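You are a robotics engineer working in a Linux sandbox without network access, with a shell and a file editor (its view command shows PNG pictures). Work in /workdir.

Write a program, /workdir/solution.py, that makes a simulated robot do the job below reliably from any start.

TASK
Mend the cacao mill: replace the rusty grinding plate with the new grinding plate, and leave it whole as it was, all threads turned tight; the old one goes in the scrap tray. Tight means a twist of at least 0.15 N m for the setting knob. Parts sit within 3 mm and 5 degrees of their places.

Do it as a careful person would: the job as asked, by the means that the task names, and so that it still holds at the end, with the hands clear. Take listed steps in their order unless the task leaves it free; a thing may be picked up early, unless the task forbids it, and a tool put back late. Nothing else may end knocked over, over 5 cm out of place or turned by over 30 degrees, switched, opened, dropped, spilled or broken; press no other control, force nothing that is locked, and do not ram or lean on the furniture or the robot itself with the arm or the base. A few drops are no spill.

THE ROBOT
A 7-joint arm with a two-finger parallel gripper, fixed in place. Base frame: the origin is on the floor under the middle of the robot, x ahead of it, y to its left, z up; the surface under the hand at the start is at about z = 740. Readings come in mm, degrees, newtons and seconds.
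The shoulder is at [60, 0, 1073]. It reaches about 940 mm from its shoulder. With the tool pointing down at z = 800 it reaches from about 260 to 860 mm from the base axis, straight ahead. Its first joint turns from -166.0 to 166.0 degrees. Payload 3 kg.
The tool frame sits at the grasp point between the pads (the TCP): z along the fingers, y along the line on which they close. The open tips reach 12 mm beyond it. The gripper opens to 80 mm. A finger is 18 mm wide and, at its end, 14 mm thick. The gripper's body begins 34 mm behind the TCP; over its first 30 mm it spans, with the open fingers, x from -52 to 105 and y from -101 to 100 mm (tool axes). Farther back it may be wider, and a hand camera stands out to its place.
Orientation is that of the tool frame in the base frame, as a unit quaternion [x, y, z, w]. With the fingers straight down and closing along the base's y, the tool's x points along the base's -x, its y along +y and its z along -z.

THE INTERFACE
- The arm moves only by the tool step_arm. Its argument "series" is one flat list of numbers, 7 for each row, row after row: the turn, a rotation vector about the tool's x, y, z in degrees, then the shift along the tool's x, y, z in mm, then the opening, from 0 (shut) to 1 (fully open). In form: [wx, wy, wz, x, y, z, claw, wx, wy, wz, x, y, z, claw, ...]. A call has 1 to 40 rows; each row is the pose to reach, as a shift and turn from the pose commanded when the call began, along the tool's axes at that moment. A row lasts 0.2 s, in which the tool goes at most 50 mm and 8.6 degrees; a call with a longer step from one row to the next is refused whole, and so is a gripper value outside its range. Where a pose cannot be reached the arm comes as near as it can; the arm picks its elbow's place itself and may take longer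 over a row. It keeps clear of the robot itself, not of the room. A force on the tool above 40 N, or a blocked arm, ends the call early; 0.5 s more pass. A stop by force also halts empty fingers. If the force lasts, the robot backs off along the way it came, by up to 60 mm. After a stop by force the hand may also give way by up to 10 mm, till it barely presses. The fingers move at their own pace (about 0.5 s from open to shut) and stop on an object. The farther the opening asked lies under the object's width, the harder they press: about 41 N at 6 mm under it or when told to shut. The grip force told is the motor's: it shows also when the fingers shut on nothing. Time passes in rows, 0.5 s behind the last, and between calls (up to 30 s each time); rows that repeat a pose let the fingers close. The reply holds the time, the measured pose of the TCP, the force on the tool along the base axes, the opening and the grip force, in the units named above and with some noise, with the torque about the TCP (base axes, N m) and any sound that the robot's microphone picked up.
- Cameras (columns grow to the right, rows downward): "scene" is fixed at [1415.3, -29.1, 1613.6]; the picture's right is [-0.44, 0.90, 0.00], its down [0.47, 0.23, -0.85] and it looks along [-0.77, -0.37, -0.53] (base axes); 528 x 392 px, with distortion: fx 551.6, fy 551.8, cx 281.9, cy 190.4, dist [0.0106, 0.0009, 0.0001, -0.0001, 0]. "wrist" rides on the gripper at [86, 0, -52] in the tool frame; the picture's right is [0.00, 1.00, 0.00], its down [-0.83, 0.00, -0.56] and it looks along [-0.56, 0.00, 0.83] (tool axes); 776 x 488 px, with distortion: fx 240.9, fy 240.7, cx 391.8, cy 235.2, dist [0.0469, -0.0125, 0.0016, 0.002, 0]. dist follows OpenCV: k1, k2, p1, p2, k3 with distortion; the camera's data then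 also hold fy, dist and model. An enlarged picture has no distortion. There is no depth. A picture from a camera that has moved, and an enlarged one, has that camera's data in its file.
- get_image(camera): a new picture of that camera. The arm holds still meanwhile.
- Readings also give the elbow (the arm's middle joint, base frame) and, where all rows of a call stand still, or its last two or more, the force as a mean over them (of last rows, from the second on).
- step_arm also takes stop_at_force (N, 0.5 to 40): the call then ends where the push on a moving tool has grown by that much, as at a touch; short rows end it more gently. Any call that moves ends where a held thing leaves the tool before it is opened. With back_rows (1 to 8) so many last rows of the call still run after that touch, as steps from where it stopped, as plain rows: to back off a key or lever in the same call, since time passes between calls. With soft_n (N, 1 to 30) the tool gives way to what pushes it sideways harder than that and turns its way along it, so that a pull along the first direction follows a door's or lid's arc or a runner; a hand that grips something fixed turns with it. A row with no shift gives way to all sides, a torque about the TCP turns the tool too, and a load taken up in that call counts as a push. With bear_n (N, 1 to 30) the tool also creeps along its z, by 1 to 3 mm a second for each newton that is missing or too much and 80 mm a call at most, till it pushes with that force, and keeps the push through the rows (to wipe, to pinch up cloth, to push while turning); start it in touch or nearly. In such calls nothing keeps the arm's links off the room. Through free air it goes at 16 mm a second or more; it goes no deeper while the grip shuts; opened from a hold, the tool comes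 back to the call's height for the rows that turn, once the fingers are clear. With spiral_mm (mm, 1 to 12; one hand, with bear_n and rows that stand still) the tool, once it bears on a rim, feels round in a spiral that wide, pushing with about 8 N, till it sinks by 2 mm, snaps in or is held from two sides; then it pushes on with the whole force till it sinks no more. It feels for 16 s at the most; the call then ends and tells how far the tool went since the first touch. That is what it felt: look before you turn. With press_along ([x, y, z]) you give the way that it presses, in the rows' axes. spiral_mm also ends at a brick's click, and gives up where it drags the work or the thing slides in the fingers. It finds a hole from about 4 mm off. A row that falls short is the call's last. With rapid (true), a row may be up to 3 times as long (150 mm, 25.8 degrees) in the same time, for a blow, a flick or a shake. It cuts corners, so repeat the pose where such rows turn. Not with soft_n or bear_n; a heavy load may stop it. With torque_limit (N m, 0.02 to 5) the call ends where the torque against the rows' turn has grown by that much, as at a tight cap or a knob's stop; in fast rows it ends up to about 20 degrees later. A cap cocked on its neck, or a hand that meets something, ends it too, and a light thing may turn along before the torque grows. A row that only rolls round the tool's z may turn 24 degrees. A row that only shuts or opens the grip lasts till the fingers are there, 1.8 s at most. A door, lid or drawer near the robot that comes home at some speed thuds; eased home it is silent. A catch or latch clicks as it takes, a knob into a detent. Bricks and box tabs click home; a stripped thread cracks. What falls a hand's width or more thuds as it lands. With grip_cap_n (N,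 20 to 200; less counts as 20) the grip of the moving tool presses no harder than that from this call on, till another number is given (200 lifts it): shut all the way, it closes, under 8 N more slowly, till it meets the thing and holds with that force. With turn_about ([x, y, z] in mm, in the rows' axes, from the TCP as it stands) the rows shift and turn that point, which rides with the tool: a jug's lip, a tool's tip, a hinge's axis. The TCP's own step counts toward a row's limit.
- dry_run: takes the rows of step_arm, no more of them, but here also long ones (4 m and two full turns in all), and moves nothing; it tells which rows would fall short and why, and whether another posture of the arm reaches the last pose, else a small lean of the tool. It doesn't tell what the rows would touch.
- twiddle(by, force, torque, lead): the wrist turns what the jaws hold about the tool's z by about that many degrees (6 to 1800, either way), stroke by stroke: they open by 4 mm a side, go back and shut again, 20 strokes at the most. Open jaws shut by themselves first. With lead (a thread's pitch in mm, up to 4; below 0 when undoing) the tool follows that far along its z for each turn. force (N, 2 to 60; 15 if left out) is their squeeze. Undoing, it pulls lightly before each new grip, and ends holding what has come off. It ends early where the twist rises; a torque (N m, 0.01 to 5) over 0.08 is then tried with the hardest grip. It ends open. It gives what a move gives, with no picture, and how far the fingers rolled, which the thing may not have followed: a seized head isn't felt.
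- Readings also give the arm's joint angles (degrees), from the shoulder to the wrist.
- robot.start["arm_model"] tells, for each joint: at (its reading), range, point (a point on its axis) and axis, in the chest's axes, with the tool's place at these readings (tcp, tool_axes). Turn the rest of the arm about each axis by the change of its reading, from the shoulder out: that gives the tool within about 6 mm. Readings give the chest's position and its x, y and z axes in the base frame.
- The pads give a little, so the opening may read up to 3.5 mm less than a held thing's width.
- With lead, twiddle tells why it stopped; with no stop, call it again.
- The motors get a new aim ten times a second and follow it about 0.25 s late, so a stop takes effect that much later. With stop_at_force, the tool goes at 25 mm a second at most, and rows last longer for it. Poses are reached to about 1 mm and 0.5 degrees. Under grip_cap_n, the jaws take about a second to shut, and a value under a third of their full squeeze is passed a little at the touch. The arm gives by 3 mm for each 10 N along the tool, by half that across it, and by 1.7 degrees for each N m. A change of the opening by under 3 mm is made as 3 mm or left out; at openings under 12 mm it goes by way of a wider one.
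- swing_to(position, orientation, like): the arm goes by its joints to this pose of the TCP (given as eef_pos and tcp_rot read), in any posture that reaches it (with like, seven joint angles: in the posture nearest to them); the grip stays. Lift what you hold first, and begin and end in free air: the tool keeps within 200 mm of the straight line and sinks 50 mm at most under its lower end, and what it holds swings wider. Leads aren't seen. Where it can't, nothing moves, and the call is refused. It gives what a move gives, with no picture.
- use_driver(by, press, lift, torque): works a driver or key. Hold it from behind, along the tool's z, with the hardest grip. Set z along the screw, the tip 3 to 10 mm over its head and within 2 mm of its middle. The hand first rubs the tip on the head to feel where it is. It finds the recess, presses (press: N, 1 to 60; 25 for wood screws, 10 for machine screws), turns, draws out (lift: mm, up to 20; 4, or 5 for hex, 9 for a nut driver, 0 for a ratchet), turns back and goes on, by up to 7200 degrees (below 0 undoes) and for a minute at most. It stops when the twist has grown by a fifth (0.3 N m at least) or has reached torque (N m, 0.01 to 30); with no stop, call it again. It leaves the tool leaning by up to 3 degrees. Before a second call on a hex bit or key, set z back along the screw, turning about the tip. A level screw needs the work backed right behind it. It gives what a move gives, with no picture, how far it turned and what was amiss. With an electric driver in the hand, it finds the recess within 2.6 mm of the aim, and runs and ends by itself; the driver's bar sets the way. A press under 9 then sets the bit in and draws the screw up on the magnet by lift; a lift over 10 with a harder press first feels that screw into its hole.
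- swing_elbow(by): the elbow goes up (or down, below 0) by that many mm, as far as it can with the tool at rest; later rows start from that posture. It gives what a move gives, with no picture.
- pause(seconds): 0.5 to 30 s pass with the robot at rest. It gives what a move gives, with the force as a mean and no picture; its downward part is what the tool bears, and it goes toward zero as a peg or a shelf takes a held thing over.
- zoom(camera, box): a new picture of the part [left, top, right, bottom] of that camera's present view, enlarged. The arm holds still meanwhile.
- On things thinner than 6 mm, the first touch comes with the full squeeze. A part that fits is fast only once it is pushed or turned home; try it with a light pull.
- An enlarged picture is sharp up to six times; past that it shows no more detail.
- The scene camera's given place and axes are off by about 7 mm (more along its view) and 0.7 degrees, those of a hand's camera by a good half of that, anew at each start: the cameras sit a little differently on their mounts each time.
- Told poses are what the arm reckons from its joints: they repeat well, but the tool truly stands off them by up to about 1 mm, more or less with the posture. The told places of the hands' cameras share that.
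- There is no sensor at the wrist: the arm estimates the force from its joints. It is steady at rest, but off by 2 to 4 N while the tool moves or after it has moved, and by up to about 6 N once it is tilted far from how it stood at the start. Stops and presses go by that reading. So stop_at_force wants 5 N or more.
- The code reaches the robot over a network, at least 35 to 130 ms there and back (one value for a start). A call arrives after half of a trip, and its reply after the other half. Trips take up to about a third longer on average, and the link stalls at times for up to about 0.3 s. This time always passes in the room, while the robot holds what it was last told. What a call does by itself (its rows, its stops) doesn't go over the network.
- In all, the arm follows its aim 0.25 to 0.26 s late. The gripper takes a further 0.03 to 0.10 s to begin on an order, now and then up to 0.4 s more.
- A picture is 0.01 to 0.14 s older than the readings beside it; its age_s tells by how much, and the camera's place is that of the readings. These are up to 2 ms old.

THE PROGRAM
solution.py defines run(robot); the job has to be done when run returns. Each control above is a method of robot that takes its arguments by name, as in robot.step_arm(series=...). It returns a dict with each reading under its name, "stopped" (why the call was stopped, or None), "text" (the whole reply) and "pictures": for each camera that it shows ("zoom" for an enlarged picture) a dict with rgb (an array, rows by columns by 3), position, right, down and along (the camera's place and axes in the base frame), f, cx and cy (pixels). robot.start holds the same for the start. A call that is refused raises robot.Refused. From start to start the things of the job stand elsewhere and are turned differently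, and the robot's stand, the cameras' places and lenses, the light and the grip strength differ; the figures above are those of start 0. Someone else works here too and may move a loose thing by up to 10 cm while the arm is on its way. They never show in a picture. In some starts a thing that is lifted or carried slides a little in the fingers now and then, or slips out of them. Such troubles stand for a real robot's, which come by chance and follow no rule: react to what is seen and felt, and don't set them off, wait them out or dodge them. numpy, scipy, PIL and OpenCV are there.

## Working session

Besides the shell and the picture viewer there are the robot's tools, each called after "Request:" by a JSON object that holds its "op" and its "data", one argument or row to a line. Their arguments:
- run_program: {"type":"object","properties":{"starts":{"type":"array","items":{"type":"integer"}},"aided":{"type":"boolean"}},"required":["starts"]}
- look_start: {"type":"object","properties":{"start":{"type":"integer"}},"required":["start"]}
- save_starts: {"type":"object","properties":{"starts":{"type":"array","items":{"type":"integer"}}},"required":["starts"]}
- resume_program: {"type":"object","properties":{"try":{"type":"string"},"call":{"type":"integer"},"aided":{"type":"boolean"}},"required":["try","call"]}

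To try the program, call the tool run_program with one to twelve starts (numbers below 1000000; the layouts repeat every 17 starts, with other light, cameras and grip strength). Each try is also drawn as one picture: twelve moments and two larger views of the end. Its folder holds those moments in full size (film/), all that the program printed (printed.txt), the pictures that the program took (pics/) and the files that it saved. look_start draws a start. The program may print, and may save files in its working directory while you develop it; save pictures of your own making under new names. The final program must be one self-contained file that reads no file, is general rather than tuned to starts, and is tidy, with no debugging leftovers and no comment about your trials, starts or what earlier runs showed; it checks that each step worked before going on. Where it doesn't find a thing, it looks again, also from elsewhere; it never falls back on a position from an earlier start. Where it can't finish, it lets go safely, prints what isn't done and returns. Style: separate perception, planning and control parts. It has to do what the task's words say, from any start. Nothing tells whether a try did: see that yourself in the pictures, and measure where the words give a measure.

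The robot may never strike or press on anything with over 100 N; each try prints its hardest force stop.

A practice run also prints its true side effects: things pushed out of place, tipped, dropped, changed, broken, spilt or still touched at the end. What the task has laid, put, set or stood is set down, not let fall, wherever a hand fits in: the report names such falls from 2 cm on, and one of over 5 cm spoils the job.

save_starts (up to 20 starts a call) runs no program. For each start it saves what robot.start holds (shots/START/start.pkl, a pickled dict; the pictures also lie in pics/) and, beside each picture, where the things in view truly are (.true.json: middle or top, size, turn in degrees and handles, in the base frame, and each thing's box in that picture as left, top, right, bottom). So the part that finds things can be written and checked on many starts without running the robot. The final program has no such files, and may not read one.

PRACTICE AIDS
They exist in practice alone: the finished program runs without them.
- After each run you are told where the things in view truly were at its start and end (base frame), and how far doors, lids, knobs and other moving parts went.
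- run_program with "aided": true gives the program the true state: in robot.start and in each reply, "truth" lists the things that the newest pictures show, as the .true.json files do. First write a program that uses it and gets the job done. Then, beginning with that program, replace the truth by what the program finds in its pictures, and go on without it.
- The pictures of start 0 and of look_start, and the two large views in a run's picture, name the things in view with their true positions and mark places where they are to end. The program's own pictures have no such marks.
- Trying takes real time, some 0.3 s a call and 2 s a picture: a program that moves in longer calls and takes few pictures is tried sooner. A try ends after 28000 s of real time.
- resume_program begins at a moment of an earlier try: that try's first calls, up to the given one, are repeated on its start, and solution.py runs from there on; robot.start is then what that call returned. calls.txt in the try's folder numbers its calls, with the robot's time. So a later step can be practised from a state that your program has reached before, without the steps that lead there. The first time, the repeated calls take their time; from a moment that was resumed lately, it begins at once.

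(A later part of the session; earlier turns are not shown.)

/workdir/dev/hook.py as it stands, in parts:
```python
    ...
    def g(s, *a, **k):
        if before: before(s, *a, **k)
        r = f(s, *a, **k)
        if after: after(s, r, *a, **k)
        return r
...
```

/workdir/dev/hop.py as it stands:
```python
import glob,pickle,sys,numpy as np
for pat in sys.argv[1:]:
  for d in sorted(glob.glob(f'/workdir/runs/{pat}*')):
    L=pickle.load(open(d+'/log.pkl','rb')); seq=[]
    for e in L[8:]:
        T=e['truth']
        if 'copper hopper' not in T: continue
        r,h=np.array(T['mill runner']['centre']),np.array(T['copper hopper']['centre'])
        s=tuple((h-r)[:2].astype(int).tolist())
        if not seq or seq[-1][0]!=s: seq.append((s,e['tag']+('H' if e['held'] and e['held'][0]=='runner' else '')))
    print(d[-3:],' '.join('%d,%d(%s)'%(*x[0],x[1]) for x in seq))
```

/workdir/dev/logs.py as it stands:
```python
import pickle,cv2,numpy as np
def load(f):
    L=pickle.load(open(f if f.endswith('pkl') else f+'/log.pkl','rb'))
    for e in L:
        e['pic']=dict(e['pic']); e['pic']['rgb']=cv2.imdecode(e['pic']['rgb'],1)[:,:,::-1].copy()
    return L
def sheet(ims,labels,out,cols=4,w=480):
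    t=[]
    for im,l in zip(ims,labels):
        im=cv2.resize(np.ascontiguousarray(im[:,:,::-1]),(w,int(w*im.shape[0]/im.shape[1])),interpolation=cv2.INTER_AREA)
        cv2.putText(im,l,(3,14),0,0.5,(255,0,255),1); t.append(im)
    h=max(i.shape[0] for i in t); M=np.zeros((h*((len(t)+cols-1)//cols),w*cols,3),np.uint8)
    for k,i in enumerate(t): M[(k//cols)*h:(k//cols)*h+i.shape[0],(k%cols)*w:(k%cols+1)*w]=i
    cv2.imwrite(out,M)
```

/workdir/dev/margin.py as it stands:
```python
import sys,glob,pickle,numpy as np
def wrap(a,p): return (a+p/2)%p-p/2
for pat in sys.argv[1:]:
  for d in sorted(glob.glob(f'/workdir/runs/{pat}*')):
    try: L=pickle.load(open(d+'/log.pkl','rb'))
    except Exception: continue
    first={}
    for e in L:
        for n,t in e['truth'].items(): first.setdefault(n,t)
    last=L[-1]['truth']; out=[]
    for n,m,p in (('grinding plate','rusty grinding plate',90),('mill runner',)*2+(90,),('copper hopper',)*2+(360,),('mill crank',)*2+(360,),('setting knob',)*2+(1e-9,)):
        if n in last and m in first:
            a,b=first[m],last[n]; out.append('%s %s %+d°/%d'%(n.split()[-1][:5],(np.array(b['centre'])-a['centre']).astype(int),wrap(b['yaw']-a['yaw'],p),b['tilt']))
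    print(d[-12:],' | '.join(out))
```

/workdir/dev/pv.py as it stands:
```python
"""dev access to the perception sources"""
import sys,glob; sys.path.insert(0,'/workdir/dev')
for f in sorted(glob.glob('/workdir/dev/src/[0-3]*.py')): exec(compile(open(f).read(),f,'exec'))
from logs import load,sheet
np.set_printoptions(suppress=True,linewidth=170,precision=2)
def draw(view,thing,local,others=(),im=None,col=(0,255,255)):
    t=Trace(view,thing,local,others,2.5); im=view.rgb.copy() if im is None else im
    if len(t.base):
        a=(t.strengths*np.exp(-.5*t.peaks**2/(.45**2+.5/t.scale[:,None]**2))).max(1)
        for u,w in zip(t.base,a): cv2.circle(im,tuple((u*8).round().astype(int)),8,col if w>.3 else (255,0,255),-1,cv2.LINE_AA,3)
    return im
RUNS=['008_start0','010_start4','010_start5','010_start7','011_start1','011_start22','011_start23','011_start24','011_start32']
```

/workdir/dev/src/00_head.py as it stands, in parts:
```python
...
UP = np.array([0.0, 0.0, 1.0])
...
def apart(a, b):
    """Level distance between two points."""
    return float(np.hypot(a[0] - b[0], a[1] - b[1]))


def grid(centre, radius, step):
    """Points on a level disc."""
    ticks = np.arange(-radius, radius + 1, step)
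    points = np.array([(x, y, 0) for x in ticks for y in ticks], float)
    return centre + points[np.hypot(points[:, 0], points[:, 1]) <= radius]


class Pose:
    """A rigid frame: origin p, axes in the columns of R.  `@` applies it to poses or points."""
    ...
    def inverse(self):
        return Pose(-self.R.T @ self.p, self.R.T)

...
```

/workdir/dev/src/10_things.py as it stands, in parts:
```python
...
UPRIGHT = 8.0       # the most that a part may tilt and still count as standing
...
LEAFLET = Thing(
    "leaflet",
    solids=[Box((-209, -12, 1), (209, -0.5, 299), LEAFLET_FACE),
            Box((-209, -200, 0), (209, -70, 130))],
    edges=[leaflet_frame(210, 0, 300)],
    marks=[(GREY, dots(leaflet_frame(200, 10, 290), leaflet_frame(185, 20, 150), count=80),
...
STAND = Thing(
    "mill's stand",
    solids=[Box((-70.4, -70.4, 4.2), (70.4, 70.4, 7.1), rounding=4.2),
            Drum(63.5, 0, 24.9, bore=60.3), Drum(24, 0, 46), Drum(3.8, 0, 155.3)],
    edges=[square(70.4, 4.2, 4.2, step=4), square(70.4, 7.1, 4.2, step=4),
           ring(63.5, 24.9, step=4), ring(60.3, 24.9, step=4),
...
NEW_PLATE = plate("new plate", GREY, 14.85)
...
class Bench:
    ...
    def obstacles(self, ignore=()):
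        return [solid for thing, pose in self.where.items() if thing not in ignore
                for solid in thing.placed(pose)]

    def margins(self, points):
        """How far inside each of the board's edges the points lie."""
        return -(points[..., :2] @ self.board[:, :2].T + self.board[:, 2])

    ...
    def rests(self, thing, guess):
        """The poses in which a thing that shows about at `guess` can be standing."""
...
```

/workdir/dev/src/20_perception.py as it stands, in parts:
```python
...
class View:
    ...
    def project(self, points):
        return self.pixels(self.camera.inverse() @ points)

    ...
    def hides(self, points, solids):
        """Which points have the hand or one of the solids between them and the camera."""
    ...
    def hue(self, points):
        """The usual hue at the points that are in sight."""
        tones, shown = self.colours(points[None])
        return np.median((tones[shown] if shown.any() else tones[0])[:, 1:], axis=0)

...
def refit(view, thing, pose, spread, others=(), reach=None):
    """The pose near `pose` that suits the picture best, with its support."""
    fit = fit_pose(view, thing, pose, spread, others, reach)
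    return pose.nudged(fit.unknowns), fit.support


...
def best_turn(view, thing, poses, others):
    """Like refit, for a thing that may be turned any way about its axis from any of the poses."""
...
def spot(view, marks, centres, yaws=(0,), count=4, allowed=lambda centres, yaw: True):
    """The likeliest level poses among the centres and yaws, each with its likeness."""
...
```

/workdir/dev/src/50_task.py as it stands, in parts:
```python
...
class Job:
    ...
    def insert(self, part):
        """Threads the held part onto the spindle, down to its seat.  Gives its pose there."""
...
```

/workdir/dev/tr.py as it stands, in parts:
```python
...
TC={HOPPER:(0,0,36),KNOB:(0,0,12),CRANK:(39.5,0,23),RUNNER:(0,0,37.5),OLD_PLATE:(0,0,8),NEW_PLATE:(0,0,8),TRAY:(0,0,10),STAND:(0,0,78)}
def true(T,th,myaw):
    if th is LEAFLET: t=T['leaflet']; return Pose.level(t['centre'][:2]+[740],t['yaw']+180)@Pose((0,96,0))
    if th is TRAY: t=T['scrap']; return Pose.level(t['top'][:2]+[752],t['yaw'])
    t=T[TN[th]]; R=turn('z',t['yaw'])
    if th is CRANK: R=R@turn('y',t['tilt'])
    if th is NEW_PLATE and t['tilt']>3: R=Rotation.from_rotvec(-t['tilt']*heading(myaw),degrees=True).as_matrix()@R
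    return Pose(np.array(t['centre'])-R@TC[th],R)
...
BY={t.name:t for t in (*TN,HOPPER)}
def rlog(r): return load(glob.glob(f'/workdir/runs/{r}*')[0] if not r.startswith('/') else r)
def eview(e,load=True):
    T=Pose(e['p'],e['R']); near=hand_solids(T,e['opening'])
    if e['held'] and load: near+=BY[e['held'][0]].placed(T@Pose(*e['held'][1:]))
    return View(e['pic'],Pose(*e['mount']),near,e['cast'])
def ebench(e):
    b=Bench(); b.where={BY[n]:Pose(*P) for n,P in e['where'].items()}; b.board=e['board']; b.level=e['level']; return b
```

```bash
cd /workdir; python dev/brief.py 061 | cut -c1-170 | head -230; python dev/margin.py 061
```

```text
== 061_start422
  26.9 calibrated [-0.2  3.2 -3.8] [-0.1  0.3 -0.2] err [-0.2  0.8 -0.3] yaw 0.3 tilt 0/0 751.7151669043366 0.6931652138803628
 525.4   feel False [ 0.2  0.5 83.1] [-1.   0.9 -2.4]
 535.1   spiral [756.8  99.4 889.8] sank
 539.2   measure runner err [-0.4  1.4  0.2] yaw -2.1 tilt 0/0 sup 0.71 #68
 560.9   held crank err [-1.9 -0.4  0.2] yaw -0.3 tilt 1/0 ('slid', array([ 4. , -0. , -2.2]), 0.0) sup 0.79 #73
 577.0   spiral [759.4 100.3 887.8] sank
 607.7   feel False [ 0.2 -0.1 13.3] [ 1.2  0.8 -0.4]
 611.8   spiral [757.   97.2 921.2] sank
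  min gap 62 twiddles 14 min sup mill' 0.49 crank 0.65 scrap 0.54 new p 0.73 setti 0.65 runne 0.69 rusty 0.76 hoppe 0.92
== 061_start423
  29.6 calibrated [-0.7 -1.5 15.5] [-0.2  0.   0.3] err [-0.9 -0.1  0.2] yaw -0.3 tilt 0/0 752.236319839516 0.5884545795852996
  58.2   measure new plate NONE true [570.0, -486.0, 760.0] yaw 84.0 tilt 0 sup 0.20 #21
  58.2   measure new plate NONE true [570.0, -486.0, 760.0] yaw 84.0 tilt 0 sup 0.12 #22
  58.2   measure new plate NONE true [570.0, -486.0, 760.0] yaw 84.0 tilt 0 sup 0.28 #23
  58.2   measure new plate NONE true [570.0, -486.0, 760.0] yaw 84.0 tilt 0 sup 0.15 #24
 514.6   held runner err [-1.7 -0.4 -0.6] yaw 0.3 tilt 0/1 ('slid', array([2.8, 0. , 5.6]), 0.0) sup 0.84 #70
 523.8   feel False [ 0.2  0.2 82.5] [-0.9 -0.6 -2.9]
 531.8   spiral [ 703.2 -467.   897.8] sank
 561.3   measure mill's stand NONE true [705.0, -467.0, 830.0] yaw 180.0 tilt 0 sup 0.00 #77
 561.3 FIND mill's stand
 561.3   measure mill's stand NONE true [705.0, -467.0, 830.0] yaw 180.0 tilt 0 sup 0.00 #79
 615.1   feel False [ 0.  -0.  12.6] [0.4 1.5 0.9]
 620.0   spiral [ 704.  -465.5  921.2] sank
  min gap 79 twiddles 14 min sup mill' 0.48 crank 0.7 scrap 0.59 new p 0.77 setti 0.66 runne 0.73 rusty 0.78 hoppe 0.85
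== 061_start424
  29.4 calibrated [ 0.5 -0.8  0.8] [-0.7  0.  -0.3] err [ 0.1  0.4 -0. ] yaw -0.1 tilt 0/0 751.9538273822492 0.6597723779337289
 474.9   measure runner err [0.4 0.6 1.1] yaw 2.2 tilt 0/0 sup 0.69 #57
 504.1   feel False [ 0.2 -0.1 83.6] [ 0.7 -0.6 -0.6]
 512.5   spiral [829.1  97.7 890.1] sank
 539.5   held crank err [0.5 0.5 0. ] yaw 0.3 tilt 1/0 ('slid', array([ 3. ,  0. , -1.4]), 0.0) sup 0.78 #67
  min gap 80 twiddles 14 min sup mill' 0.58 crank 0.65 scrap 0.49 new p 0.79 setti 0.62 runne 0.63 rusty 0.77 hoppe 0.9
== 061_start425
  30.1 calibrated [-0.7 -0.9 -0.1] [-0.1  0.1 -0. ] err [-0.  -1.   0.6] yaw -0.0 tilt 0/0 752.5702195541664 0.6534583872104405
  37.2   measure crank err [-0.  -0.2  3.3] yaw 0.9 tilt 3/2 sup 0.67 #12
  37.2   measure new plate NONE true [469.0, -557.0, 760.0] yaw -30.0 tilt 0 sup 0.17 #16
  37.2   measure new plate NONE true [469.0, -557.0, 760.0] yaw -30.0 tilt 0 sup 0.09 #17
  37.2   measure new plate NONE true [469.0, -557.0, 760.0] yaw -30.0 tilt 0 sup 0.21 #18
  37.2   measure new plate NONE true [469.0, -557.0, 760.0] yaw -30.0 tilt 0 sup 0.01 #19
 425.4   held rusty plate err [-0.2 -0.3  0.1] yaw -0.6 tilt 0/0 ('slid', array([-2.4,  0. ,  2.7]), 3.4) sup 0.85 #51
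 515.6   feel False [-0.1  0.  21.3] [ 0.4 -0.1 -1.6]
 519.9   spiral [ 605.9 -467.7  891.5] sank
 556.5   measure mill's stand NONE true [605.0, -467.0, 830.0] yaw -180.0 tilt 0 sup 0.00 #72
 556.5 FIND mill's stand
 556.5   measure mill's stand NONE true [605.0, -467.0, 830.0] yaw -180.0 tilt 0 sup 0.00 #74
 570.4   held crank err [-0.6 -0.7  1.3] yaw 0.5 tilt 5/4 ('slid', array([ 0.9,  0. , -0.2]), 5.0) sup 0.78 #78
  min gap 90 twiddles 14 min sup mill' 0.68 crank 0.64 scrap 0.61 new p 0.83 setti 0.64 runne 0.67 rusty 0.75 hoppe 0.9
== 061_start426
  41.6 calibrated [ 1.1 -1.9 -4.9] [ 0.3  0.4 -0.3] err [ 1.7 -0.4 -0.1] yaw 0.5 tilt 0/0 751.9300500233247 0.66848346937786
  45.1   measure new plate err [ 1.9 -3.4  0.3] yaw 1.7 tilt 15/15 sup 0.77 #16
 423.8    !! stopped in row 8: the force on the tool changed by as much as was asked; the commanded pose now lies on the row's line, as far along as the tool got ['the fo
 442.2   measure new plate err [ 0.9 -0.8 -0.6] yaw 2.2 tilt 15/15 sup 0.77 #49
 451.0   held new plate err [-1.1  0.1 -0.7] yaw 2.4 tilt 15/15 ('slid', array([-1.4,  0. ,  0.6]), 0.1) sup 0.74 #50
 538.4   feel False [ 0.1  0.1 83. ] [ 1.5 -0.1 -1.6]
 547.4   spiral [783.7  95.1 890.2] sank
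 589.2   spiral [783.5  96.4 889.8] sank
 627.4   feel False [-0.  -0.  11.4] [ 3.8  0.3 -0.4]
 645.0   spiral [783.9  94.1 921.5] None
  min gap 52 twiddles 14 min sup mill' 0.54 crank 0.61 scrap 0.6 new p 0.74 setti 0.64 runne 0.58 rusty 0.77 hoppe 0.87
== 061_start427
  32.0 calibrated [ 3.1  1.7 -0.4] [0.  0.2 0.2] err [ 0.  -0.3  0.7] yaw 0.0 tilt 0/0 752.7071369404823 0.6862219738145144
 367.6   held runner err [ 0.1 -0.5  0.8] yaw -0.2 tilt 0/0 ('slid', array([0. , 0. , 6.6]), 0.0) sup 0.72 #39
 558.5   spiral [645.2 369.6 890.4] sank
  min gap 102 twiddles 13 min sup mill' 0.7 crank 0.68 scrap 0.59 new p 0.79 setti 0.64 runne 0.7 rusty 0.76 hoppe 0.91
== 061_start428
  29.5 calibrated [ 0.2 -0.8 -3.4] [ 0.1 -0.  -0. ] err [ 0.1 -1.1  0.2] yaw 0.1 tilt 0/0 752.1531683169077 0.6597756762370434
  36.5   measure crank err [-0.1 -1.2  2.9] yaw 0.3 tilt 2/2 sup 0.70 #12
 498.1   feel False [ 0. -0. 83.] [1.2 0.5 1.4]
 506.8   spiral [794.1 132.8 890.3] sank
 532.8   measure mill's stand NONE true [793.0, 133.0, 830.0] yaw -135.0 tilt 0 sup 0.00 #67
 532.8 FIND mill's stand
 532.8   measure mill's stand NONE true [793.0, 133.0, 830.0] yaw -135.0 tilt 0 sup 0.00 #69
 561.5   spiral [793.9 132.  889.8] sank
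 571.4   measure setting knob NONE true [732.0, 234.0, 764.0] yaw 101.0 tilt 0 sup 0.00 #75
 572.5 FIND setting knob
 603.0   feel False [-0.   0.3 12.6] [1.8 0.3 3.5]
 608.0   spiral [792.4 133.9 921.8] sank
  min gap 70 twiddles 14 min sup mill' 0.66 crank 0.69 scrap 0.57 new p 0.77 setti 0.55 runne 0.69 rusty 0.78 hoppe 0.91
== 061_start429
  29.1 calibrated [ 5.4 -0.6 -1. ] [ 0.1  0.2 -0.1] err [ 0.9 -0.2  0.2] yaw 0.2 tilt 0/0 752.178192308804 0.6400679657933986
  36.0   measure crank err [0.9 0.2 3.9] yaw 0.8 tilt 2/2 sup 0.68 #12
 313.4   measure crank err [ 0.5 -0.9  3.8] yaw -0.0 tilt 2/5 sup 0.79 #30
 452.0   held new plate err [ 0.  -1.5  0.2] yaw -0.5 tilt 0/0 ('slid', array([-2.6,  0. ,  3.1]), 3.1) sup 0.87 #52
 466.6   feel False [-0.8 -0.5 12. ] [-3.4 -1.1  0.8]
 469.3   spiral [793.9 132.5 819.8] sank
 478.3   measure runner err [ 0.4 -0.5  0.9] yaw 2.6 tilt 0/0 sup 0.59 #54
 538.0   feel False [-0.4  0.2 20.7] [-0.7 -0.9 -0.7]
 542.3   spiral [793.2 133.6 889.9] sank
 590.0   spiral [797.2 135.6 889.3] sank
  min gap 77 twiddles 14 min sup mill' 0.64 crank 0.64 scrap 0.63 new p 0.72 setti 0.64 runne 0.59 rusty 0.75 hoppe 0.86
== 061_start430
  28.4 calibrated [-0.8 -0.8  9.1] [-0.1 -0.  -0.2] err [1.  0.4 0. ] yaw 0.3 tilt 0/0 752.0095508220353 0.689402506664986
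  57.4   measure new plate NONE true [650.0, 492.0, 758.0] yaw 13.0 tilt 21 sup 0.23 #21
  57.4   measure new plate NONE true [650.0, 492.0, 758.0] yaw 13.0 tilt 21 sup 0.20 #22
  57.4   measure new plate NONE true [650.0, 492.0, 758.0] yaw 13.0 tilt 21 sup 0.11 #23
  57.4   measure new plate NONE true [650.0, 492.0, 758.0] yaw 13.0 tilt 21 sup 0.18 #24
  68.5   measure new plate NONE true [650.0, 492.0, 758.0] yaw 13.0 tilt 21 sup 0.22 #26
  68.5   measure new plate NONE true [650.0, 492.0, 758.0] yaw 13.0 tilt 21 sup 0.10 #27
  68.5   measure new plate NONE true [650.0, 492.0, 758.0] yaw 13.0 tilt 21 sup 0.11 #28
  68.5   measure new plate NONE true [650.0, 492.0, 758.0] yaw 13.0 tilt 21 sup 0.21 #29
  76.6   measure new plate NONE true [650.0, 492.0, 758.0] yaw 13.0 tilt 21 sup 0.40 #31
  76.6   measure new plate NONE true [650.0, 492.0, 758.0] yaw 13.0 tilt 21 sup 0.17 #32
  76.6   measure new plate NONE true [650.0, 492.0, 758.0] yaw 13.0 tilt 21 sup 0.14 #33
  76.6   measure new plate NONE true [650.0, 492.0, 758.0] yaw 13.0 tilt 21 sup 0.09 #34
  88.2   measure new plate NONE true [650.0, 492.0, 758.0] yaw 13.0 tilt 21 sup 0.18 #36
  88.2   measure new plate NONE true [650.0, 492.0, 758.0] yaw 13.0 tilt 21 sup 0.12 #37
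  88.2   measure new plate NONE true [650.0, 492.0, 758.0] yaw 13.0 tilt 21 sup 0.16 #38
  88.2   measure new plate NONE true [650.0, 492.0, 758.0] yaw 13.0 tilt 21 sup 0.35 #39
  96.7   measure new plate NONE true [650.0, 492.0, 758.0] yaw 13.0 tilt 21 sup 0.28 #41
  96.7   measure new plate NONE true [650.0, 492.0, 758.0] yaw 13.0 tilt 21 sup 0.15 #42
  96.7   measure new plate NONE true [650.0, 492.0, 758.0] yaw 13.0 tilt 21 sup 0.17 #43
  96.7   measure new plate NONE true [650.0, 492.0, 758.0] yaw 13.0 tilt 21 sup 0.17 #44
  96.7 TROUBLE ('the new plate is not to be found',)
  96.7 BACK_OFF
 113.0   measure mill's stand err [-2. -1.  0.] yaw 2.3 tilt 0/0 sup 0.46 #47
 135.6 calibrated [-0.7 -0.8  9.2] [-0.  -0.1 -0.2] err [ 0.9  0.4 -0.2] yaw 0.3 tilt 0/0 751.8285767732847 0.686940383129805
 142.9 FIND crank
 142.9 FIND scrap tray
 142.9   measure scrap tray NONE true [477.0, 375.0, 762.0] yaw -90.0 tilt 0 sup 0.03 #62
 142.9   measure scrap tray NONE true [477.0, 375.0, 762.0] yaw -90.0 tilt 0 sup 0.19 #63
 142.9   measure scrap tray NONE true [477.0, 375.0, 762.0] yaw -90.0 tilt 0 sup 0.03 #64
 162.6 FIND new plate
 162.6   measure new plate NONE true [650.0, 492.0, 758.0] yaw 13.0 tilt 21 sup 0.19 #68
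 162.6   measure new plate NONE true [650.0, 492.0, 758.0] yaw 13.0 tilt 21 sup 0.09 #69
 162.6   measure new plate NONE true [650.0, 492.0, 758.0] yaw 13.0 tilt 21 sup 0.19 #70
 162.6   measure new plate NONE true [650.0, 492.0, 758.0] yaw 13.0 tilt 21 sup 0.11 #71
 418.2   held setting knob err [-0.5  0.3  0.4] yaw -0.0 tilt 0/1 ('slid', array([-0.9,  0. , 10. ]), 0.0) sup 0.69 #83
 595.4    !! stopped in row 10: the held thing left the tool ['heard: thud'] [547.6, 577.0, 926.4] [1.9, -0.7, -0.3] [40.0, 40.6, 4.8, 86.9, 51.6, 47.4, 78.0]
 595.4 TROUBLE ('the new plate slipped out of the fingers',)
 595.4 BACK_OFF
 598.2 FIND new plate
 607.5   fallen {} new plate err [ 0.6 -0.2  0.1] yaw -0.1 tilt 1/0 sup 0.78 #116
 677.8   measure runner err [0.5 0.7 0. ] yaw 3.5 tilt 0/0 sup 0.71 #127
 694.1   held runner err [-0.4  0.2  0.7] yaw -0.1 tilt 0/0 ('slid', array([1. , 0. , 4.1]), 0.0) sup 0.83 #131
 708.1   feel False [ 0.3  0.2 83.3] [-1.2 -1.1 -2.8]
 716.0   spiral [517.7 656.2 900.1] sank
 719.6   spiral [517.1 654.7 900.2] sank
 736.8   spiral [516.6 654.7 900.1] None
 742.1   held runner err [-1.6  2.1 -0.5] yaw -0.3 tilt 0/2 ('slid', array([-1. ,  0. ,  5.6]), 0.0) sup 0.54 #135
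 750.4   feel False [-0.1 -0.1 98.7] [-0.2 -1.7 -3. ]
 762.4   spiral [517.8 656.5 913.3] None
 780.4   spiral [516.9 656.2 899.7] None
 808.6    !! stopped in row 6: the held thing left the tool [] [379.9, 555.5, 804.6] [0.6, -1.9, 0.4] [36.4, 41.4, 24.9, 105.0, -25.8, 39.2, -59.2]
 808.6 TROUBLE ('the crank slipped out of the fingers',)
 808.6 BACK_OFF
 811.8 FIND crank
 818.2   fallen {} crank err [ 0.2 -0.3 -1.3] yaw 0.5 tilt 1/0 sup 0.72 #143
 870.8   measure mill's stand NONE true [517.0, 655.0, 830.0] yaw -90.0 tilt 0 sup 0.00 #151
 870.8 FIND mill's stand
 870.8   measure mill's stand NONE true [517.0, 655.0, 830.0] yaw -90.0 tilt 0 sup 0.00 #153
 892.1 TROUBLE ('the crank needs a new grip',)
 892.1 BACK_OFF
 915.1    !! stopped in row 6: the held thing left the tool [] [378.7, 535.4, 805.2] [1.0, -1.6, -0.3] [33.4, 39.3, 26.5, 109.2, -27.6, 37.6, -73.2]
 915.1 TROUBLE ('the crank slipped out of the fingers',)
 915.1 BACK_OFF
 918.3 FIND crank
 924.6   fallen {} crank err [ 0.3 -0.4 -1. ] yaw -0.5 tilt 1/0 sup 0.75 #164
 976.7   measure mill's stand NONE true [517.0, 655.0, 830.0] yaw -90.0 tilt 0 sup 0.00 #172
 976.7 FIND mill's stand
 976.7   measure mill's stand NONE true [517.0, 655.0, 830.0] yaw -90.0 tilt 0 sup 0.00 #174
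1003.8   spiral [515.5 652.8 903. ] sank
1008.2   spiral [517.8 653.1 890.3] sank
  min gap 73 twiddles 14 min sup mill' 0.42 crank 0.67 scrap 0.56 new p 0.67 setti 0.65 runne 0.54 rusty 0.8 hoppe 0.91
== 061_start431
  44.2 calibrated [ 0.7 -0.2 -3.5] [0.1 0.2 0.2] err [-1.7  0.2  0. ] yaw -0.1 tilt 0/0 752.0416419801952 0.6915091857610319
 403.9   held rusty plate err [0.2 0.5 0.4] yaw -0.2 tilt 0/0 ('slid', array([-4.9, -0. ,  5.4]), 2.0) sup 0.88 #45
 429.5    !! stopped in row 8: the held thing left the tool [] [460.3, 526.7, 813.8] [2.0, 0.0, -1.3] [56.0, 38.2, 1.4, 107.1, -76.4, 37.5, -54.8]
 429.5 TROUBLE ('the new plate slipped out of the fingers',)
 429.5 BACK_OFF
 432.6 FIND new plate
 441.0   fallen {} new plate err [-1.6  0.1  0.8] yaw -0.5 tilt 0/0 sup 0.77 #51
 621.4   feel False [-0.2  0.  12.8] [-0.4  0.1  1.3]
 625.7   spiral [697.5 409.4 922.8] sank
  min gap 65 twiddles 13 min sup mill' 0.53 crank 0.6 scrap 0.63 new p 0.71 setti 0.64 runne 0.64 rusty 0.74 hoppe 0.89
== 061_start432
  32.8 calibrated [ 1.3  3.5 -5. ] [-0.1  0.1 -0.3] err [ 1.5 -2.   0.3] yaw 0.0 tilt 0/0 752.3016271178388 0.680121050559724
 549.2   feel False [ 0.3 -0.1 99.1] [-2.   0.6 -0.4]
 558.5   spiral [505.  580.1 904.4] None
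 563.3   spiral [504.4 578.5 890.9] sank
 567.4   measure hopper err [ 1.2 -2.9  0.8] yaw 0.0 tilt 0/0 sup 0.91 #69
 619.7   spiral [502.4 579.6 890.7] None
 629.7   measure setting knob err [ 2.9 -2.1  0.6] yaw -0.0 tilt 0/0 sup 0.65 #76
 636.2   measure setting knob err [ 2.9 -2.   0.7] yaw -0.0 tilt 0/0 sup 0.72 #77
 720.8   measure setting knob err [ 2.9 -1.9  0.6] yaw 0.0 tilt 0/0 sup 0.71 #83
 751.0   measure setting knob err [ 2.9 -1.8  1.3] yaw -0.0 tilt 0/0 sup 0.71 #84
  min gap 68 twiddles 14 min sup mill' 0.5 crank 0.68 scrap 0.58 new p 0.76 setti 0.65 runne 0.66 rusty 0.75 hoppe 0.9
== 061_start433
  26.1 calibrated [ 0.1 -0.3  8.2] [-0.3  0.   0.9] err [-0.2  1.1 -0.4] yaw -0.5 tilt 0/0 751.6094995515605 0.718742011595315
 308.7   held crank err [-1.4  0.5 -1.1] yaw -0.1 tilt 3/2 ('slid', array([-0.5, -0. ,  0.5]), 3.1) sup 0.72 #33
 425.6   feel False [-0.2 -0.4 13.1] [-2.  -0.8 -3.6]
 428.3   spiral [150.9 651.8 815. ] sank
 480.7    !! stopped in row 4: the held thing left the tool [] [-51.7, 731.3, 904.1] [-1.6, -1.1, -1.5] [78.7, 48.4, 28.3, 76.0, -23.5, 61.2, -23.8]
 480.7 TROUBLE ('the runner slipped out of the fingers',)
 480.7 BACK_OFF
 483.4 FIND runner
 485.9   fallen {} runner err [ 0.5 -0.2  0.1] yaw -1.1 tilt 0/0 sup 0.67 #63
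 581.9   spiral [150.6 653.1 889.6] sank
 615.4   measure mill's stand NONE true [150.0, 652.0, 830.0] yaw -45.0 tilt 0 sup 0.00 #84
 615.4 FIND mill's stand
 615.4   measure mill's stand NONE true [150.0, 652.0, 830.0] yaw -45.0 tilt 0 sup 0.00 #86
 615.4   measure mill's stand NONE true [150.0, 652.0, 830.0] yaw -45.0 tilt 0 sup 0.11 #87
 639.3   spiral [149.  654.  888.5] sank
 673.7   feel False [-0.2 -0.5 11.7] [-1.5 -0.9 -1.8]
 685.4   spiral [151.1 651.4 920.4] sank
  min gap 82 twiddles 13 min sup mill' 0.55 crank 0.7 scrap 0.55 new p 0.77 setti 0.66 runne 0.67 rusty 0.8 hoppe 0.85
061_start422 plate [0 0 0] +0°/0 | runne [ 0 -1  0] +2°/0 | hoppe [-1  0  0] +2°/0 | crank [0 0 1] +0°/0 | knob [ 0  0 -1] +0°/0
061_start423 plate [-1  1  0] -1°/0 | runne [0 0 0] +1°/0 | hoppe [0 0 0] +1°/0 | crank [1 1 1] -1°/0 | knob [ 0  0 -1] +0°/0
061_start424 plate [0 0 0] +0°/0 | runne [0 0 0] +1°/0 | hoppe [1 1 0] +1°/0 | crank [1 2 1] -1°/0 | knob [ 0  0 -1] +0°/0
061_start425 plate [0 0 0] +0°/0 | runne [1 0 0] +1°/0 | hoppe [1 0 0] +1°/0 | crank [2 0 1] +0°/0 | knob [ 0  0 -1] +0°/0
061_start426 plate [ 0 -1  0] +0°/0 | runne [0 1 0] +2°/0 | hoppe [0 1 0] +2°/0 | crank [0 0 1] +0°/0 | knob [ 0  0 -1] +0°/0
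061_start427 plate [0 0 0] +0°/0 | runne [0 1 0] +2°/0 | hoppe [-1  1  0] +2°/0 | crank [-1  1  1] +0°/0 | knob [ 0  0 -1] +0°/0
061_start428 plate [ 0 -1  0] +0°/0 | runne [ 0 -1  0] +2°/0 | hoppe [ 1 -1  0] +2°/0 | crank [1 0 1] -1°/0 | knob [ 0  0 -1] +0°/0
061_start429 plate [1 1 0] +1°/0 | runne [1 0 0] +3°/0 | hoppe [1 0 0] +2°/0 | crank [2 0 1] +1°/0 | knob [ 1  0 -1] +0°/0
061_start430 plate [0 0 0] +0°/0 | runne [-1 -1  0] +2°/0 | hoppe [ 0 -1  0] +2°/0 | crank [-1  0  1] +0°/0 | knob [-1  0 -1] +0°/0
061_start431 plate [-1  0  0] -1°/0 | runne [-1  0  0] +1°/0 | hoppe [-1  0  0] +1°/0 | crank [1 0 1] -1°/0 | knob [-1  0 -1] +0°/0
061_start432 plate [1 0 0] +0°/0 | runne [0 0 0] +0°/0 | hoppe [0 1 0] +0°/0 | crank [-2  0  1] -2°/0 | knob [ 0  0 -1] +0°/0
061_start433 plate [0 0 0] +0°/0 | runne [0 1 0] +1°/0 | hoppe [-2  2  0] +9°/0 | crank [-1  1  1] -1°/0 | knob [ 0  0 -1] +0°/0
```

```bash
cd /workdir/dev; python hop.py 061; sed -n 1,60p ../runs/061_start430/trace.txt | grep -v 'measure new plate NONE' | cut -c1-160;  cat > /tmp/fp.py <<'E'
import sys; sys.path.insert(0,'/workdir/dev')
from tr import *
L=rlog('061_start430')
ks=(20,25,30,31,35,40,67,72,73)
ims=[]
for k in ks:
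    v=eview(L[k]); im=v.rgb.copy(); u=v.project(np.array([650,492,758.])); cv2.circle(im,tuple(u.round().astype(int)),25,(255,0,255),1); ims.append(im)
sheet(ims,[str(k) for k in ks],'/tmp/a.png',3,620)
E
python /tmp/fp.py
```

```text
422 0,0(t27) 0,1(t367H) 0,0(t380) -1,0(t512H) 0,0(t516H) -1,0(t539) 0,1(t580) -1,1(t617)
423 0,0(t30) 0,1(t390H) 0,0(t398) 0,1(t510H) 0,0(t515H)
424 0,0(t29) -1,0(t495H) 0,0(t517) 0,1(t655) 1,1(t684)
425 0,0(t30)
426 0,0(t42) 1,0(t379H) 0,0(t387) 0,1(t533H) 0,0(t552)
427 0,0(t32) -1,0(t363H) 0,0(t376) -1,0(t817)
428 0,0(t30) -1,0(t374H) 0,0(t383) 0,1(t489H) 1,1(t565) 1,0(t671)
429 0,0(t29) -1,0(t333) 0,0(t377H) -2,0(t495) -1,-1(t507) -1,0(t523H) -1,-1(t528H) 0,0(t593)
430 0,0(t28) 0,1(t1011) 0,0(t1083) 1,0(t1259)
431 0,0(t44)
432 0,0(t33) 0,-1(t381H) 0,0(t386H) -1,0(t567) 0,0(t623) 0,1(t835)
433 0,0(t26) 0,-1(t175) 0,0(t240) 1,-1(t305) 1,0(t340H) 1,-1(t345H) 1,0(t447) -2,1(t458) 10,3(t483) -1,0(t534) -1,1(t556H) -2,1(t642) -1,1(t691) -2,1(t854)
   0.0 mill [524. 644. 752.] 0 crank -80 leaflet (array([760.3, 590.2, 739.9]), 97) [ 1.1 -1.7]
   6.5   at [ 482.6  620.4 1107.8] [30.  0. -0.] q [ 63.  43. -13.  50.   9.  88.  23.] gap 287
   6.5 mill [516. 654. 752.] 10 crank -90 leaflet (array([748.4, 602.1, 739.7]), 97) [ 5.5 -3. ]
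   6.5   measure mill's stand err [-2.6 -0.1  0. ] yaw 1.8 tilt 0/0 sup 0.42 #1
  14.4   at [609.5 490.3 875.2] [-60. -40.  -0.] q [ 42.  48. -11.  80.  56.  64.  64.] gap 161
  20.6   at [520.9 659.1 979.8] [30. 15.  0.] q [ 69.  48. -19.  67.   9.  54.  22.] gap 152
  24.3   at [511.6 663.5 978.9] [105.  15.  -0.] q [ 51.  49.   4.  61.  10.  61. -56.] gap 149
  28.4   at [447.5 654.5 969.6] [-180.    0.   -0.] q [  54.   46.    9.   65.   -7.   70. -118.] gap 153
  28.4 calibrated [-0.8 -0.8  9.1] [-0.1 -0.  -0.2] err [1.  0.4 0. ] yaw 0.3 tilt 0/0 752.0095508220353 0.689402506664986
  35.5   at [ 477.5  631.7 1109.1] [30.  0.  0.] q [ 61.  46. -10.  44.   7.  90.  24.] gap 287
  35.5 mill [518.  655.4 752. ] 0 crank -80 leaflet (array([746. , 610.7, 742.3]), 97) [ 5.8 -3.6]
  35.5 FIND crank
  35.5   measure crank err [1.4 1.1 1.1] yaw 0.5 tilt 1/2 sup 0.71 #12
  35.5 FIND scrap tray
  35.5   measure scrap tray NONE true [477.0, 375.0, 762.0] yaw -90.0 tilt 0 sup 0.15 #14
  35.5   measure scrap tray NONE true [477.0, 375.0, 762.0] yaw -90.0 tilt 0 sup 0.05 #15
  35.5   measure scrap tray err [ 2.6  1.6 -0.9] yaw 0.3 tilt 0/0 sup 0.59 #16
  35.5   measure scrap tray NONE true [477.0, 375.0, 762.0] yaw -90.0 tilt 0 sup 0.16 #17
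  57.4   at [ 439.7  655.2 1103.5] [180. -20.  -0.] q [  60.   34.    5.   68.  -22.   70. -109.] gap 291
  57.4   measure scrap tray err [ 1.5 -0.6 -0.9] yaw 0.3 tilt 0/0 sup 0.64 #19
  57.4 FIND new plate
  68.5   at [ 398.8  586.2 1085.1] [30. 15.  0.] q [ 72.  16. -12. 100.  -6.  52.  34.] gap 284
  76.6   at [ 616.   487.9 1055.5] [-60. -40.  -0.] q [ 42.  37. -14.  74.  50.  77.  76.] gap 237
  88.2   at [ 554.   522.2 1083.9] [105.  15.   0.] q [ 42.  27.   2.  82.  14.  65. -66.] gap 264
  96.7   at [ 462.7  600.4 1103.3] [-135.  -20.   -0.] q [  43.   21.   16.   93.  -13.   48. -160.] gap 277
  96.7 TROUBLE ('the new plate is not to be found',)
  96.7 BACK_OFF 
 101.8 mill [524. 656. 752.] 0 crank -90 leaflet (array([746. , 610.7, 742.3]), 97) [ 5.5 -3.4]
 113.0   at [ 490.6  622.4 1109.2] [45.  0.  0.] q [58. 46. -7. 44.  5. 90.  8.] gap 284
 113.0 mill [516. 660. 752.] 10 crank -95 leaflet (array([745.6, 612.1, 741. ]), 96) [ 5.9 -3.4]
 113.0   measure mill's stand err [-2. -1.  0.] yaw 2.3 tilt 0/0 sup 0.46 #47
 121.0   at [611.2 488.  875.4] [-60. -40.   0.] q [ 42.  48. -12.  80.  56.  64.  63.] gap 159
 128.0   at [520.9 660.  980. ] [45. 15. -0.] q [ 64.  46. -13.  68.   8.  52.   7.] gap 153
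 131.1   at [513.  662.5 978.8] [105.  15.  -0.] q [ 50.  49.   5.  61.   9.  61. -55.] gap 150
 135.6   at [450.  636.8 969.5] [-165.   -0.    0.] q [  49.   43.   14.   71.  -10.   67. -132.] gap 153
 135.6 calibrated [-0.7 -0.8  9.2] [-0.  -0.1 -0.2] err [ 0.9  0.4 -0.2] yaw 0.3 tilt 0/0 751.8285767732847 0.686940383129805
 142.9   at [ 477.   632.4 1108.5] [30. -0. -0.] q [ 61.  47. -11.  43.   8.  91.  24.] gap 284
 142.9 mill [517.9 655.4 751.8] 0 crank -80 leaflet (array([744.6, 609.8, 743.1]), 97) [ 5.8 -3.5]
 142.9 FIND crank
 142.9   measure crank err [0.9 0.7 0.8] yaw 0.6 tilt 1/2 sup 0.69 #58
```

View /tmp/a.png

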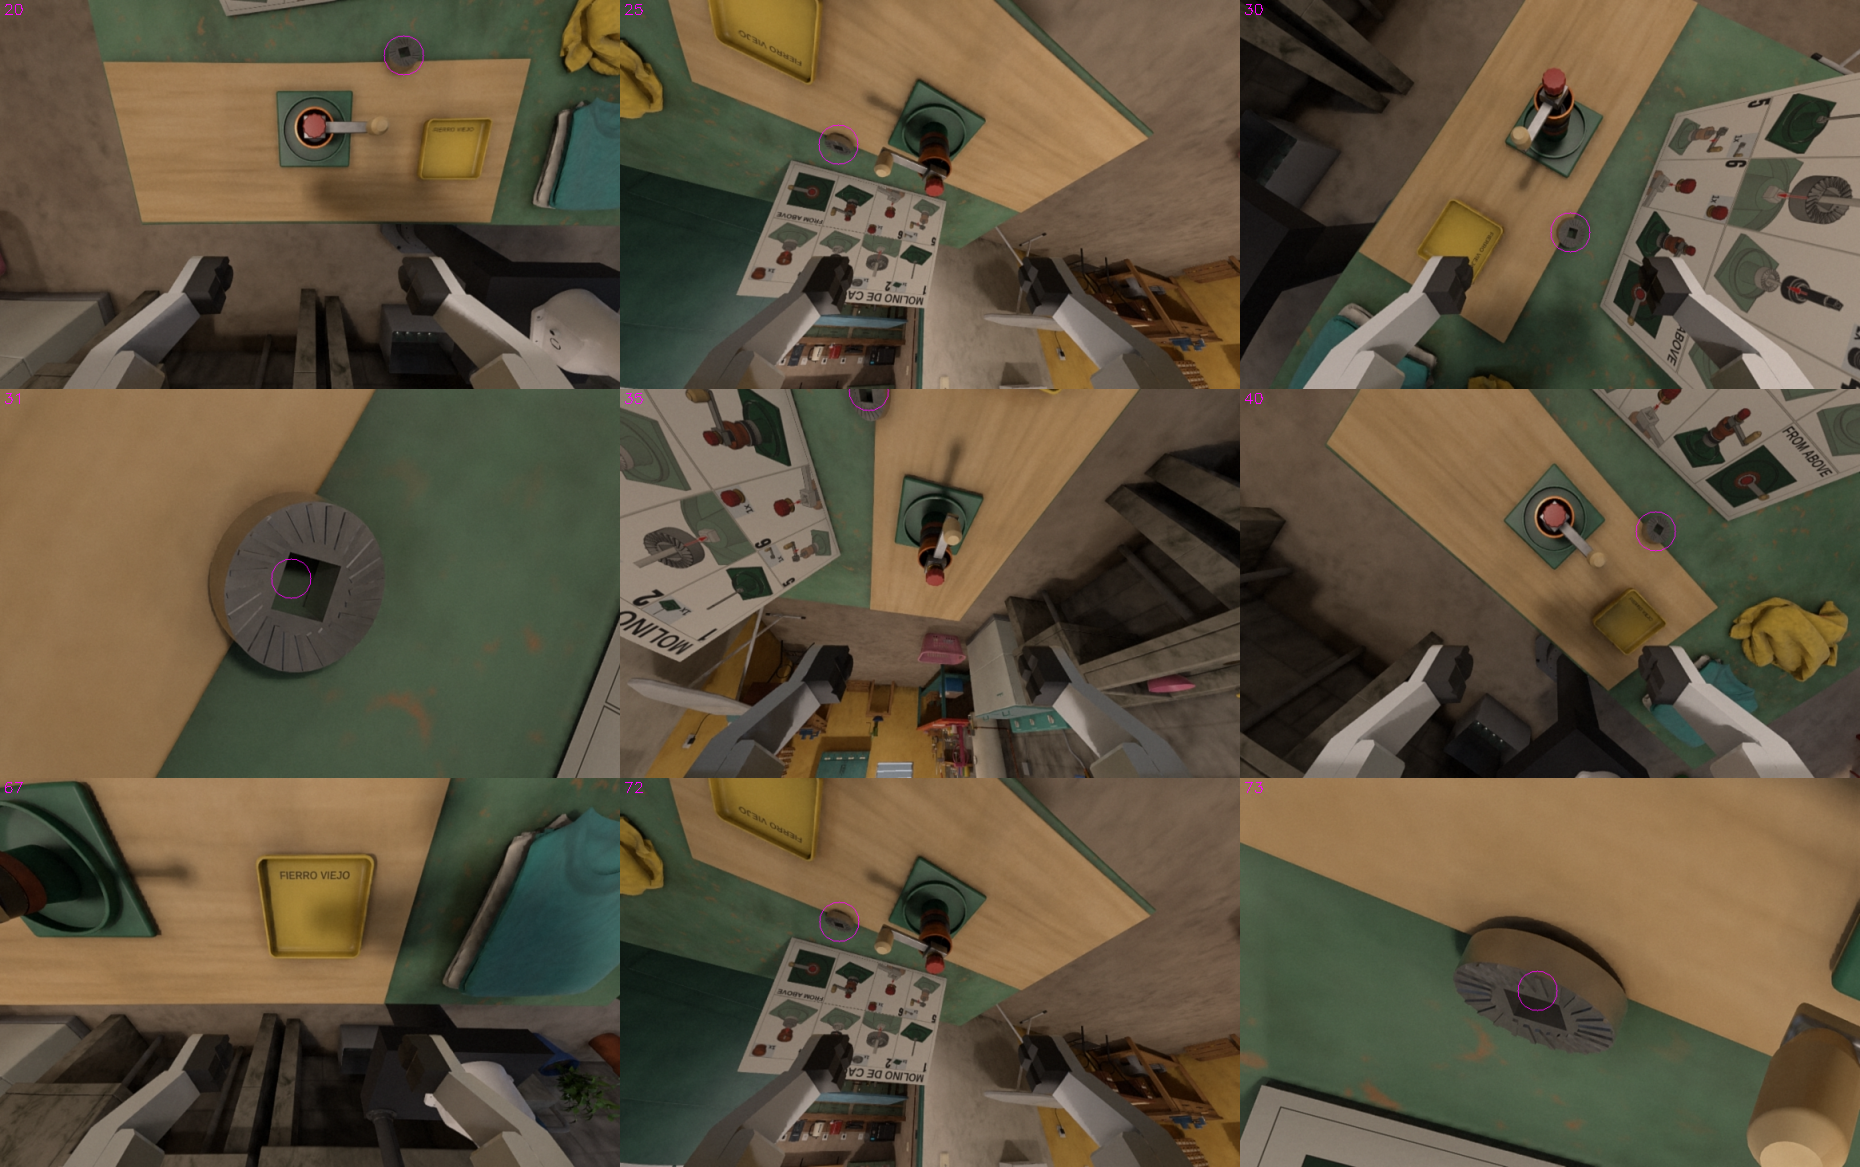

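```bash
cd /workdir/dev; cat > /tmp/fp.py <<'E'
import sys; sys.path.insert(0,'/workdir/dev')
from tr import *
BY[LEAFLET.name]=LEAFLET
L=rlog('061_start430'); c=np.array([650,492,752.]); th=NEW_PLATE
for k in (20,25,30,40,72):
    e=L[k]; v=eview(e); b=ebench(e); others=b.obstacles(ignore=(th,))
    centres=grid(np.r_[b.where[STAND].p[:2],b.level],560,8); centres=centres[b.margins(centres).min(axis=1)>-120]
    G=spot(v,th.marks,centres,count=40)
    print(k,[(g.p[:2].round().astype(int).tolist(),round(s,2),'H' if v.hides(g.p[None]+15*UP,others)[0] else '', '***' if apart(g.p,c)<25 else '') for g,s in G[:14]], [(i,round(s,2)) for i,(g,s) in enumerate(G) if apart(g.p,c)<25])
    print('   hue face',v.hue(Pose(c)@th.marks[0][1]),'out',v.hue(Pose(c)@th.marks[0][2]),'margin',b.margins(c).min())
e=L[31]; v=eview(e); b=ebench(e); others=b.obstacles(ignore=(th,))
w=eview(L[30]); g=[g for g,s in spot(w,th.marks,centres,count=40) if apart(g.p,c)<25][0]
print(g.p,b.margins(g.p).min()); ims=[]
for r in b.rests(th,g):
    rock=5 if r.tilt>UPRIGHT else 0
    p,s=refit(v,th,r,(12,12,4,rock,rock,7),others,reach=19); p2,s2=best_turn(v,th,[p],others)
    print(r.p,r.tilt,'->',p@TC[th],p.tilt,s,s2); ims.append(draw(v,th,v.camera.inverse()@p2,others))
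t=true(e['truth'],th,-90); print(t.p,t.tilt)
p,s=refit(v,th,t,(3,3,3,5,5,7),others,reach=5); print(p@TC[th],p.tilt,s); ims.append(draw(v,th,v.camera.inverse()@p,others))
sheet(ims,['']*len(ims),'/tmp/a.png',3,620)
E
python /tmp/fp.py
```

```text
20 [([654, 495], 0.17, '', '***'), ([470, 703], 0.08, '', ''), ([294, 463], 0.08, '', ''), ([566, 703], 0.05, '', ''), ([534, 599], 0.05, 'H', ''), ([294, 303], 0.04, '', ''), ([510, 583], 0.03, '', ''), ([486, 287], 0.03, '', ''), ([286, 279], 0.03, '', ''), ([278, 439], 0.03, '', ''), ([294, 207], 0.03, '', ''), ([662, 847], 0.02, '', ''), ([294, 175], 0.02, '', ''), ([462, 391], 0.02, '', '')] [(0, 0.17)]
   hue face [ 0.01 -0.06] out [-0.12 -0.23] margin 32.806443418813046
25 [([598, 703], 0.19, 'H', ''), ([654, 495], 0.08, '', '***'), ([758, 431], 0.07, '', ''), ([622, 631], 0.07, 'H', ''), ([750, 519], 0.06, '', ''), ([750, 575], 0.06, '', ''), ([718, 783], 0.06, '', ''), ([566, 367], 0.05, '', ''), ([750, 471], 0.05, '', ''), ([726, 711], 0.04, '', ''), ([750, 607], 0.04, '', ''), ([742, 551], 0.04, '', ''), ([470, 687], 0.03, '', ''), ([574, 391], 0.03, '', '')] [(1, 0.08)]
   hue face [ 0.   -0.15] out [-0.14 -0.23] margin 32.806443418813046
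30 [([654, 495], 0.18, '', '***'), ([566, 615], 0.1, 'H', ''), ([486, 711], 0.08, 'H', ''), ([558, 695], 0.07, '', ''), ([302, 207], 0.05, '', ''), ([758, 711], 0.05, 'H', ''), ([742, 791], 0.04, 'H', ''), ([750, 519], 0.04, '', ''), ([566, 671], 0.04, '', ''), ([758, 639], 0.04, 'H', ''), ([486, 639], 0.03, 'H', ''), ([302, 359], 0.03, '', ''), ([302, 279], 0.03, '', ''), ([790, 431], 0.03, 'H', '')] [(0, 0.18)]
   hue face [ 0.02 -0.05] out [-0.15 -0.21] margin 32.806443418813046
40 [([654, 495], 0.17, '', '***'), ([294, 455], 0.08, '', ''), ([470, 695], 0.07, 'H', ''), ([766, 503], 0.07, '', ''), ([566, 703], 0.05, '', ''), ([294, 303], 0.05, '', ''), ([270, 431], 0.05, '', ''), ([462, 391], 0.04, '', ''), ([510, 583], 0.04, '', ''), ([534, 599], 0.03, '', ''), ([750, 607], 0.03, '', ''), ([758, 639], 0.03, 'H', ''), ([286, 279], 0.03, '', ''), ([294, 207], 0.03, '', '')] [(0, 0.17)]
   hue face [ 0.01 -0.06] out [-0.14 -0.23] margin 32.806443418813046
72 [([598, 703], 0.19, 'H', ''), ([646, 495], 0.09, '', '***'), ([758, 431], 0.08, '', ''), ([622, 631], 0.06, 'H', ''), ([750, 519], 0.06, '', ''), ([718, 783], 0.06, '', ''), ([742, 567], 0.06, '', ''), ([750, 591], 0.05, '', ''), ([566, 375], 0.05, '', ''), ([758, 463], 0.05, '', ''), ([726, 711], 0.04, '', ''), ([670, 487], 0.04, '', '***'), ([734, 639], 0.03, '', ''), ([470, 687], 0.03, '', '')] [(1, 0.09), (11, 0.04)]
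   hue face [-0.01 -0.15] out [-0.14 -0.22] margin -4.4149806923264805
[653.91 495.43 751.83] 28.87725318721573
[653.91 495.43 752.01] 0.0 -> [651.11 492.09 757.54] 1.3976876963794299e-05 0.37981367815278255 0.40316672440942936
[647.13 492.   750.53] 20.999999999999986
[652.35 492.52 758.2 ] 20.88710238579383 0.7789837505279229
```

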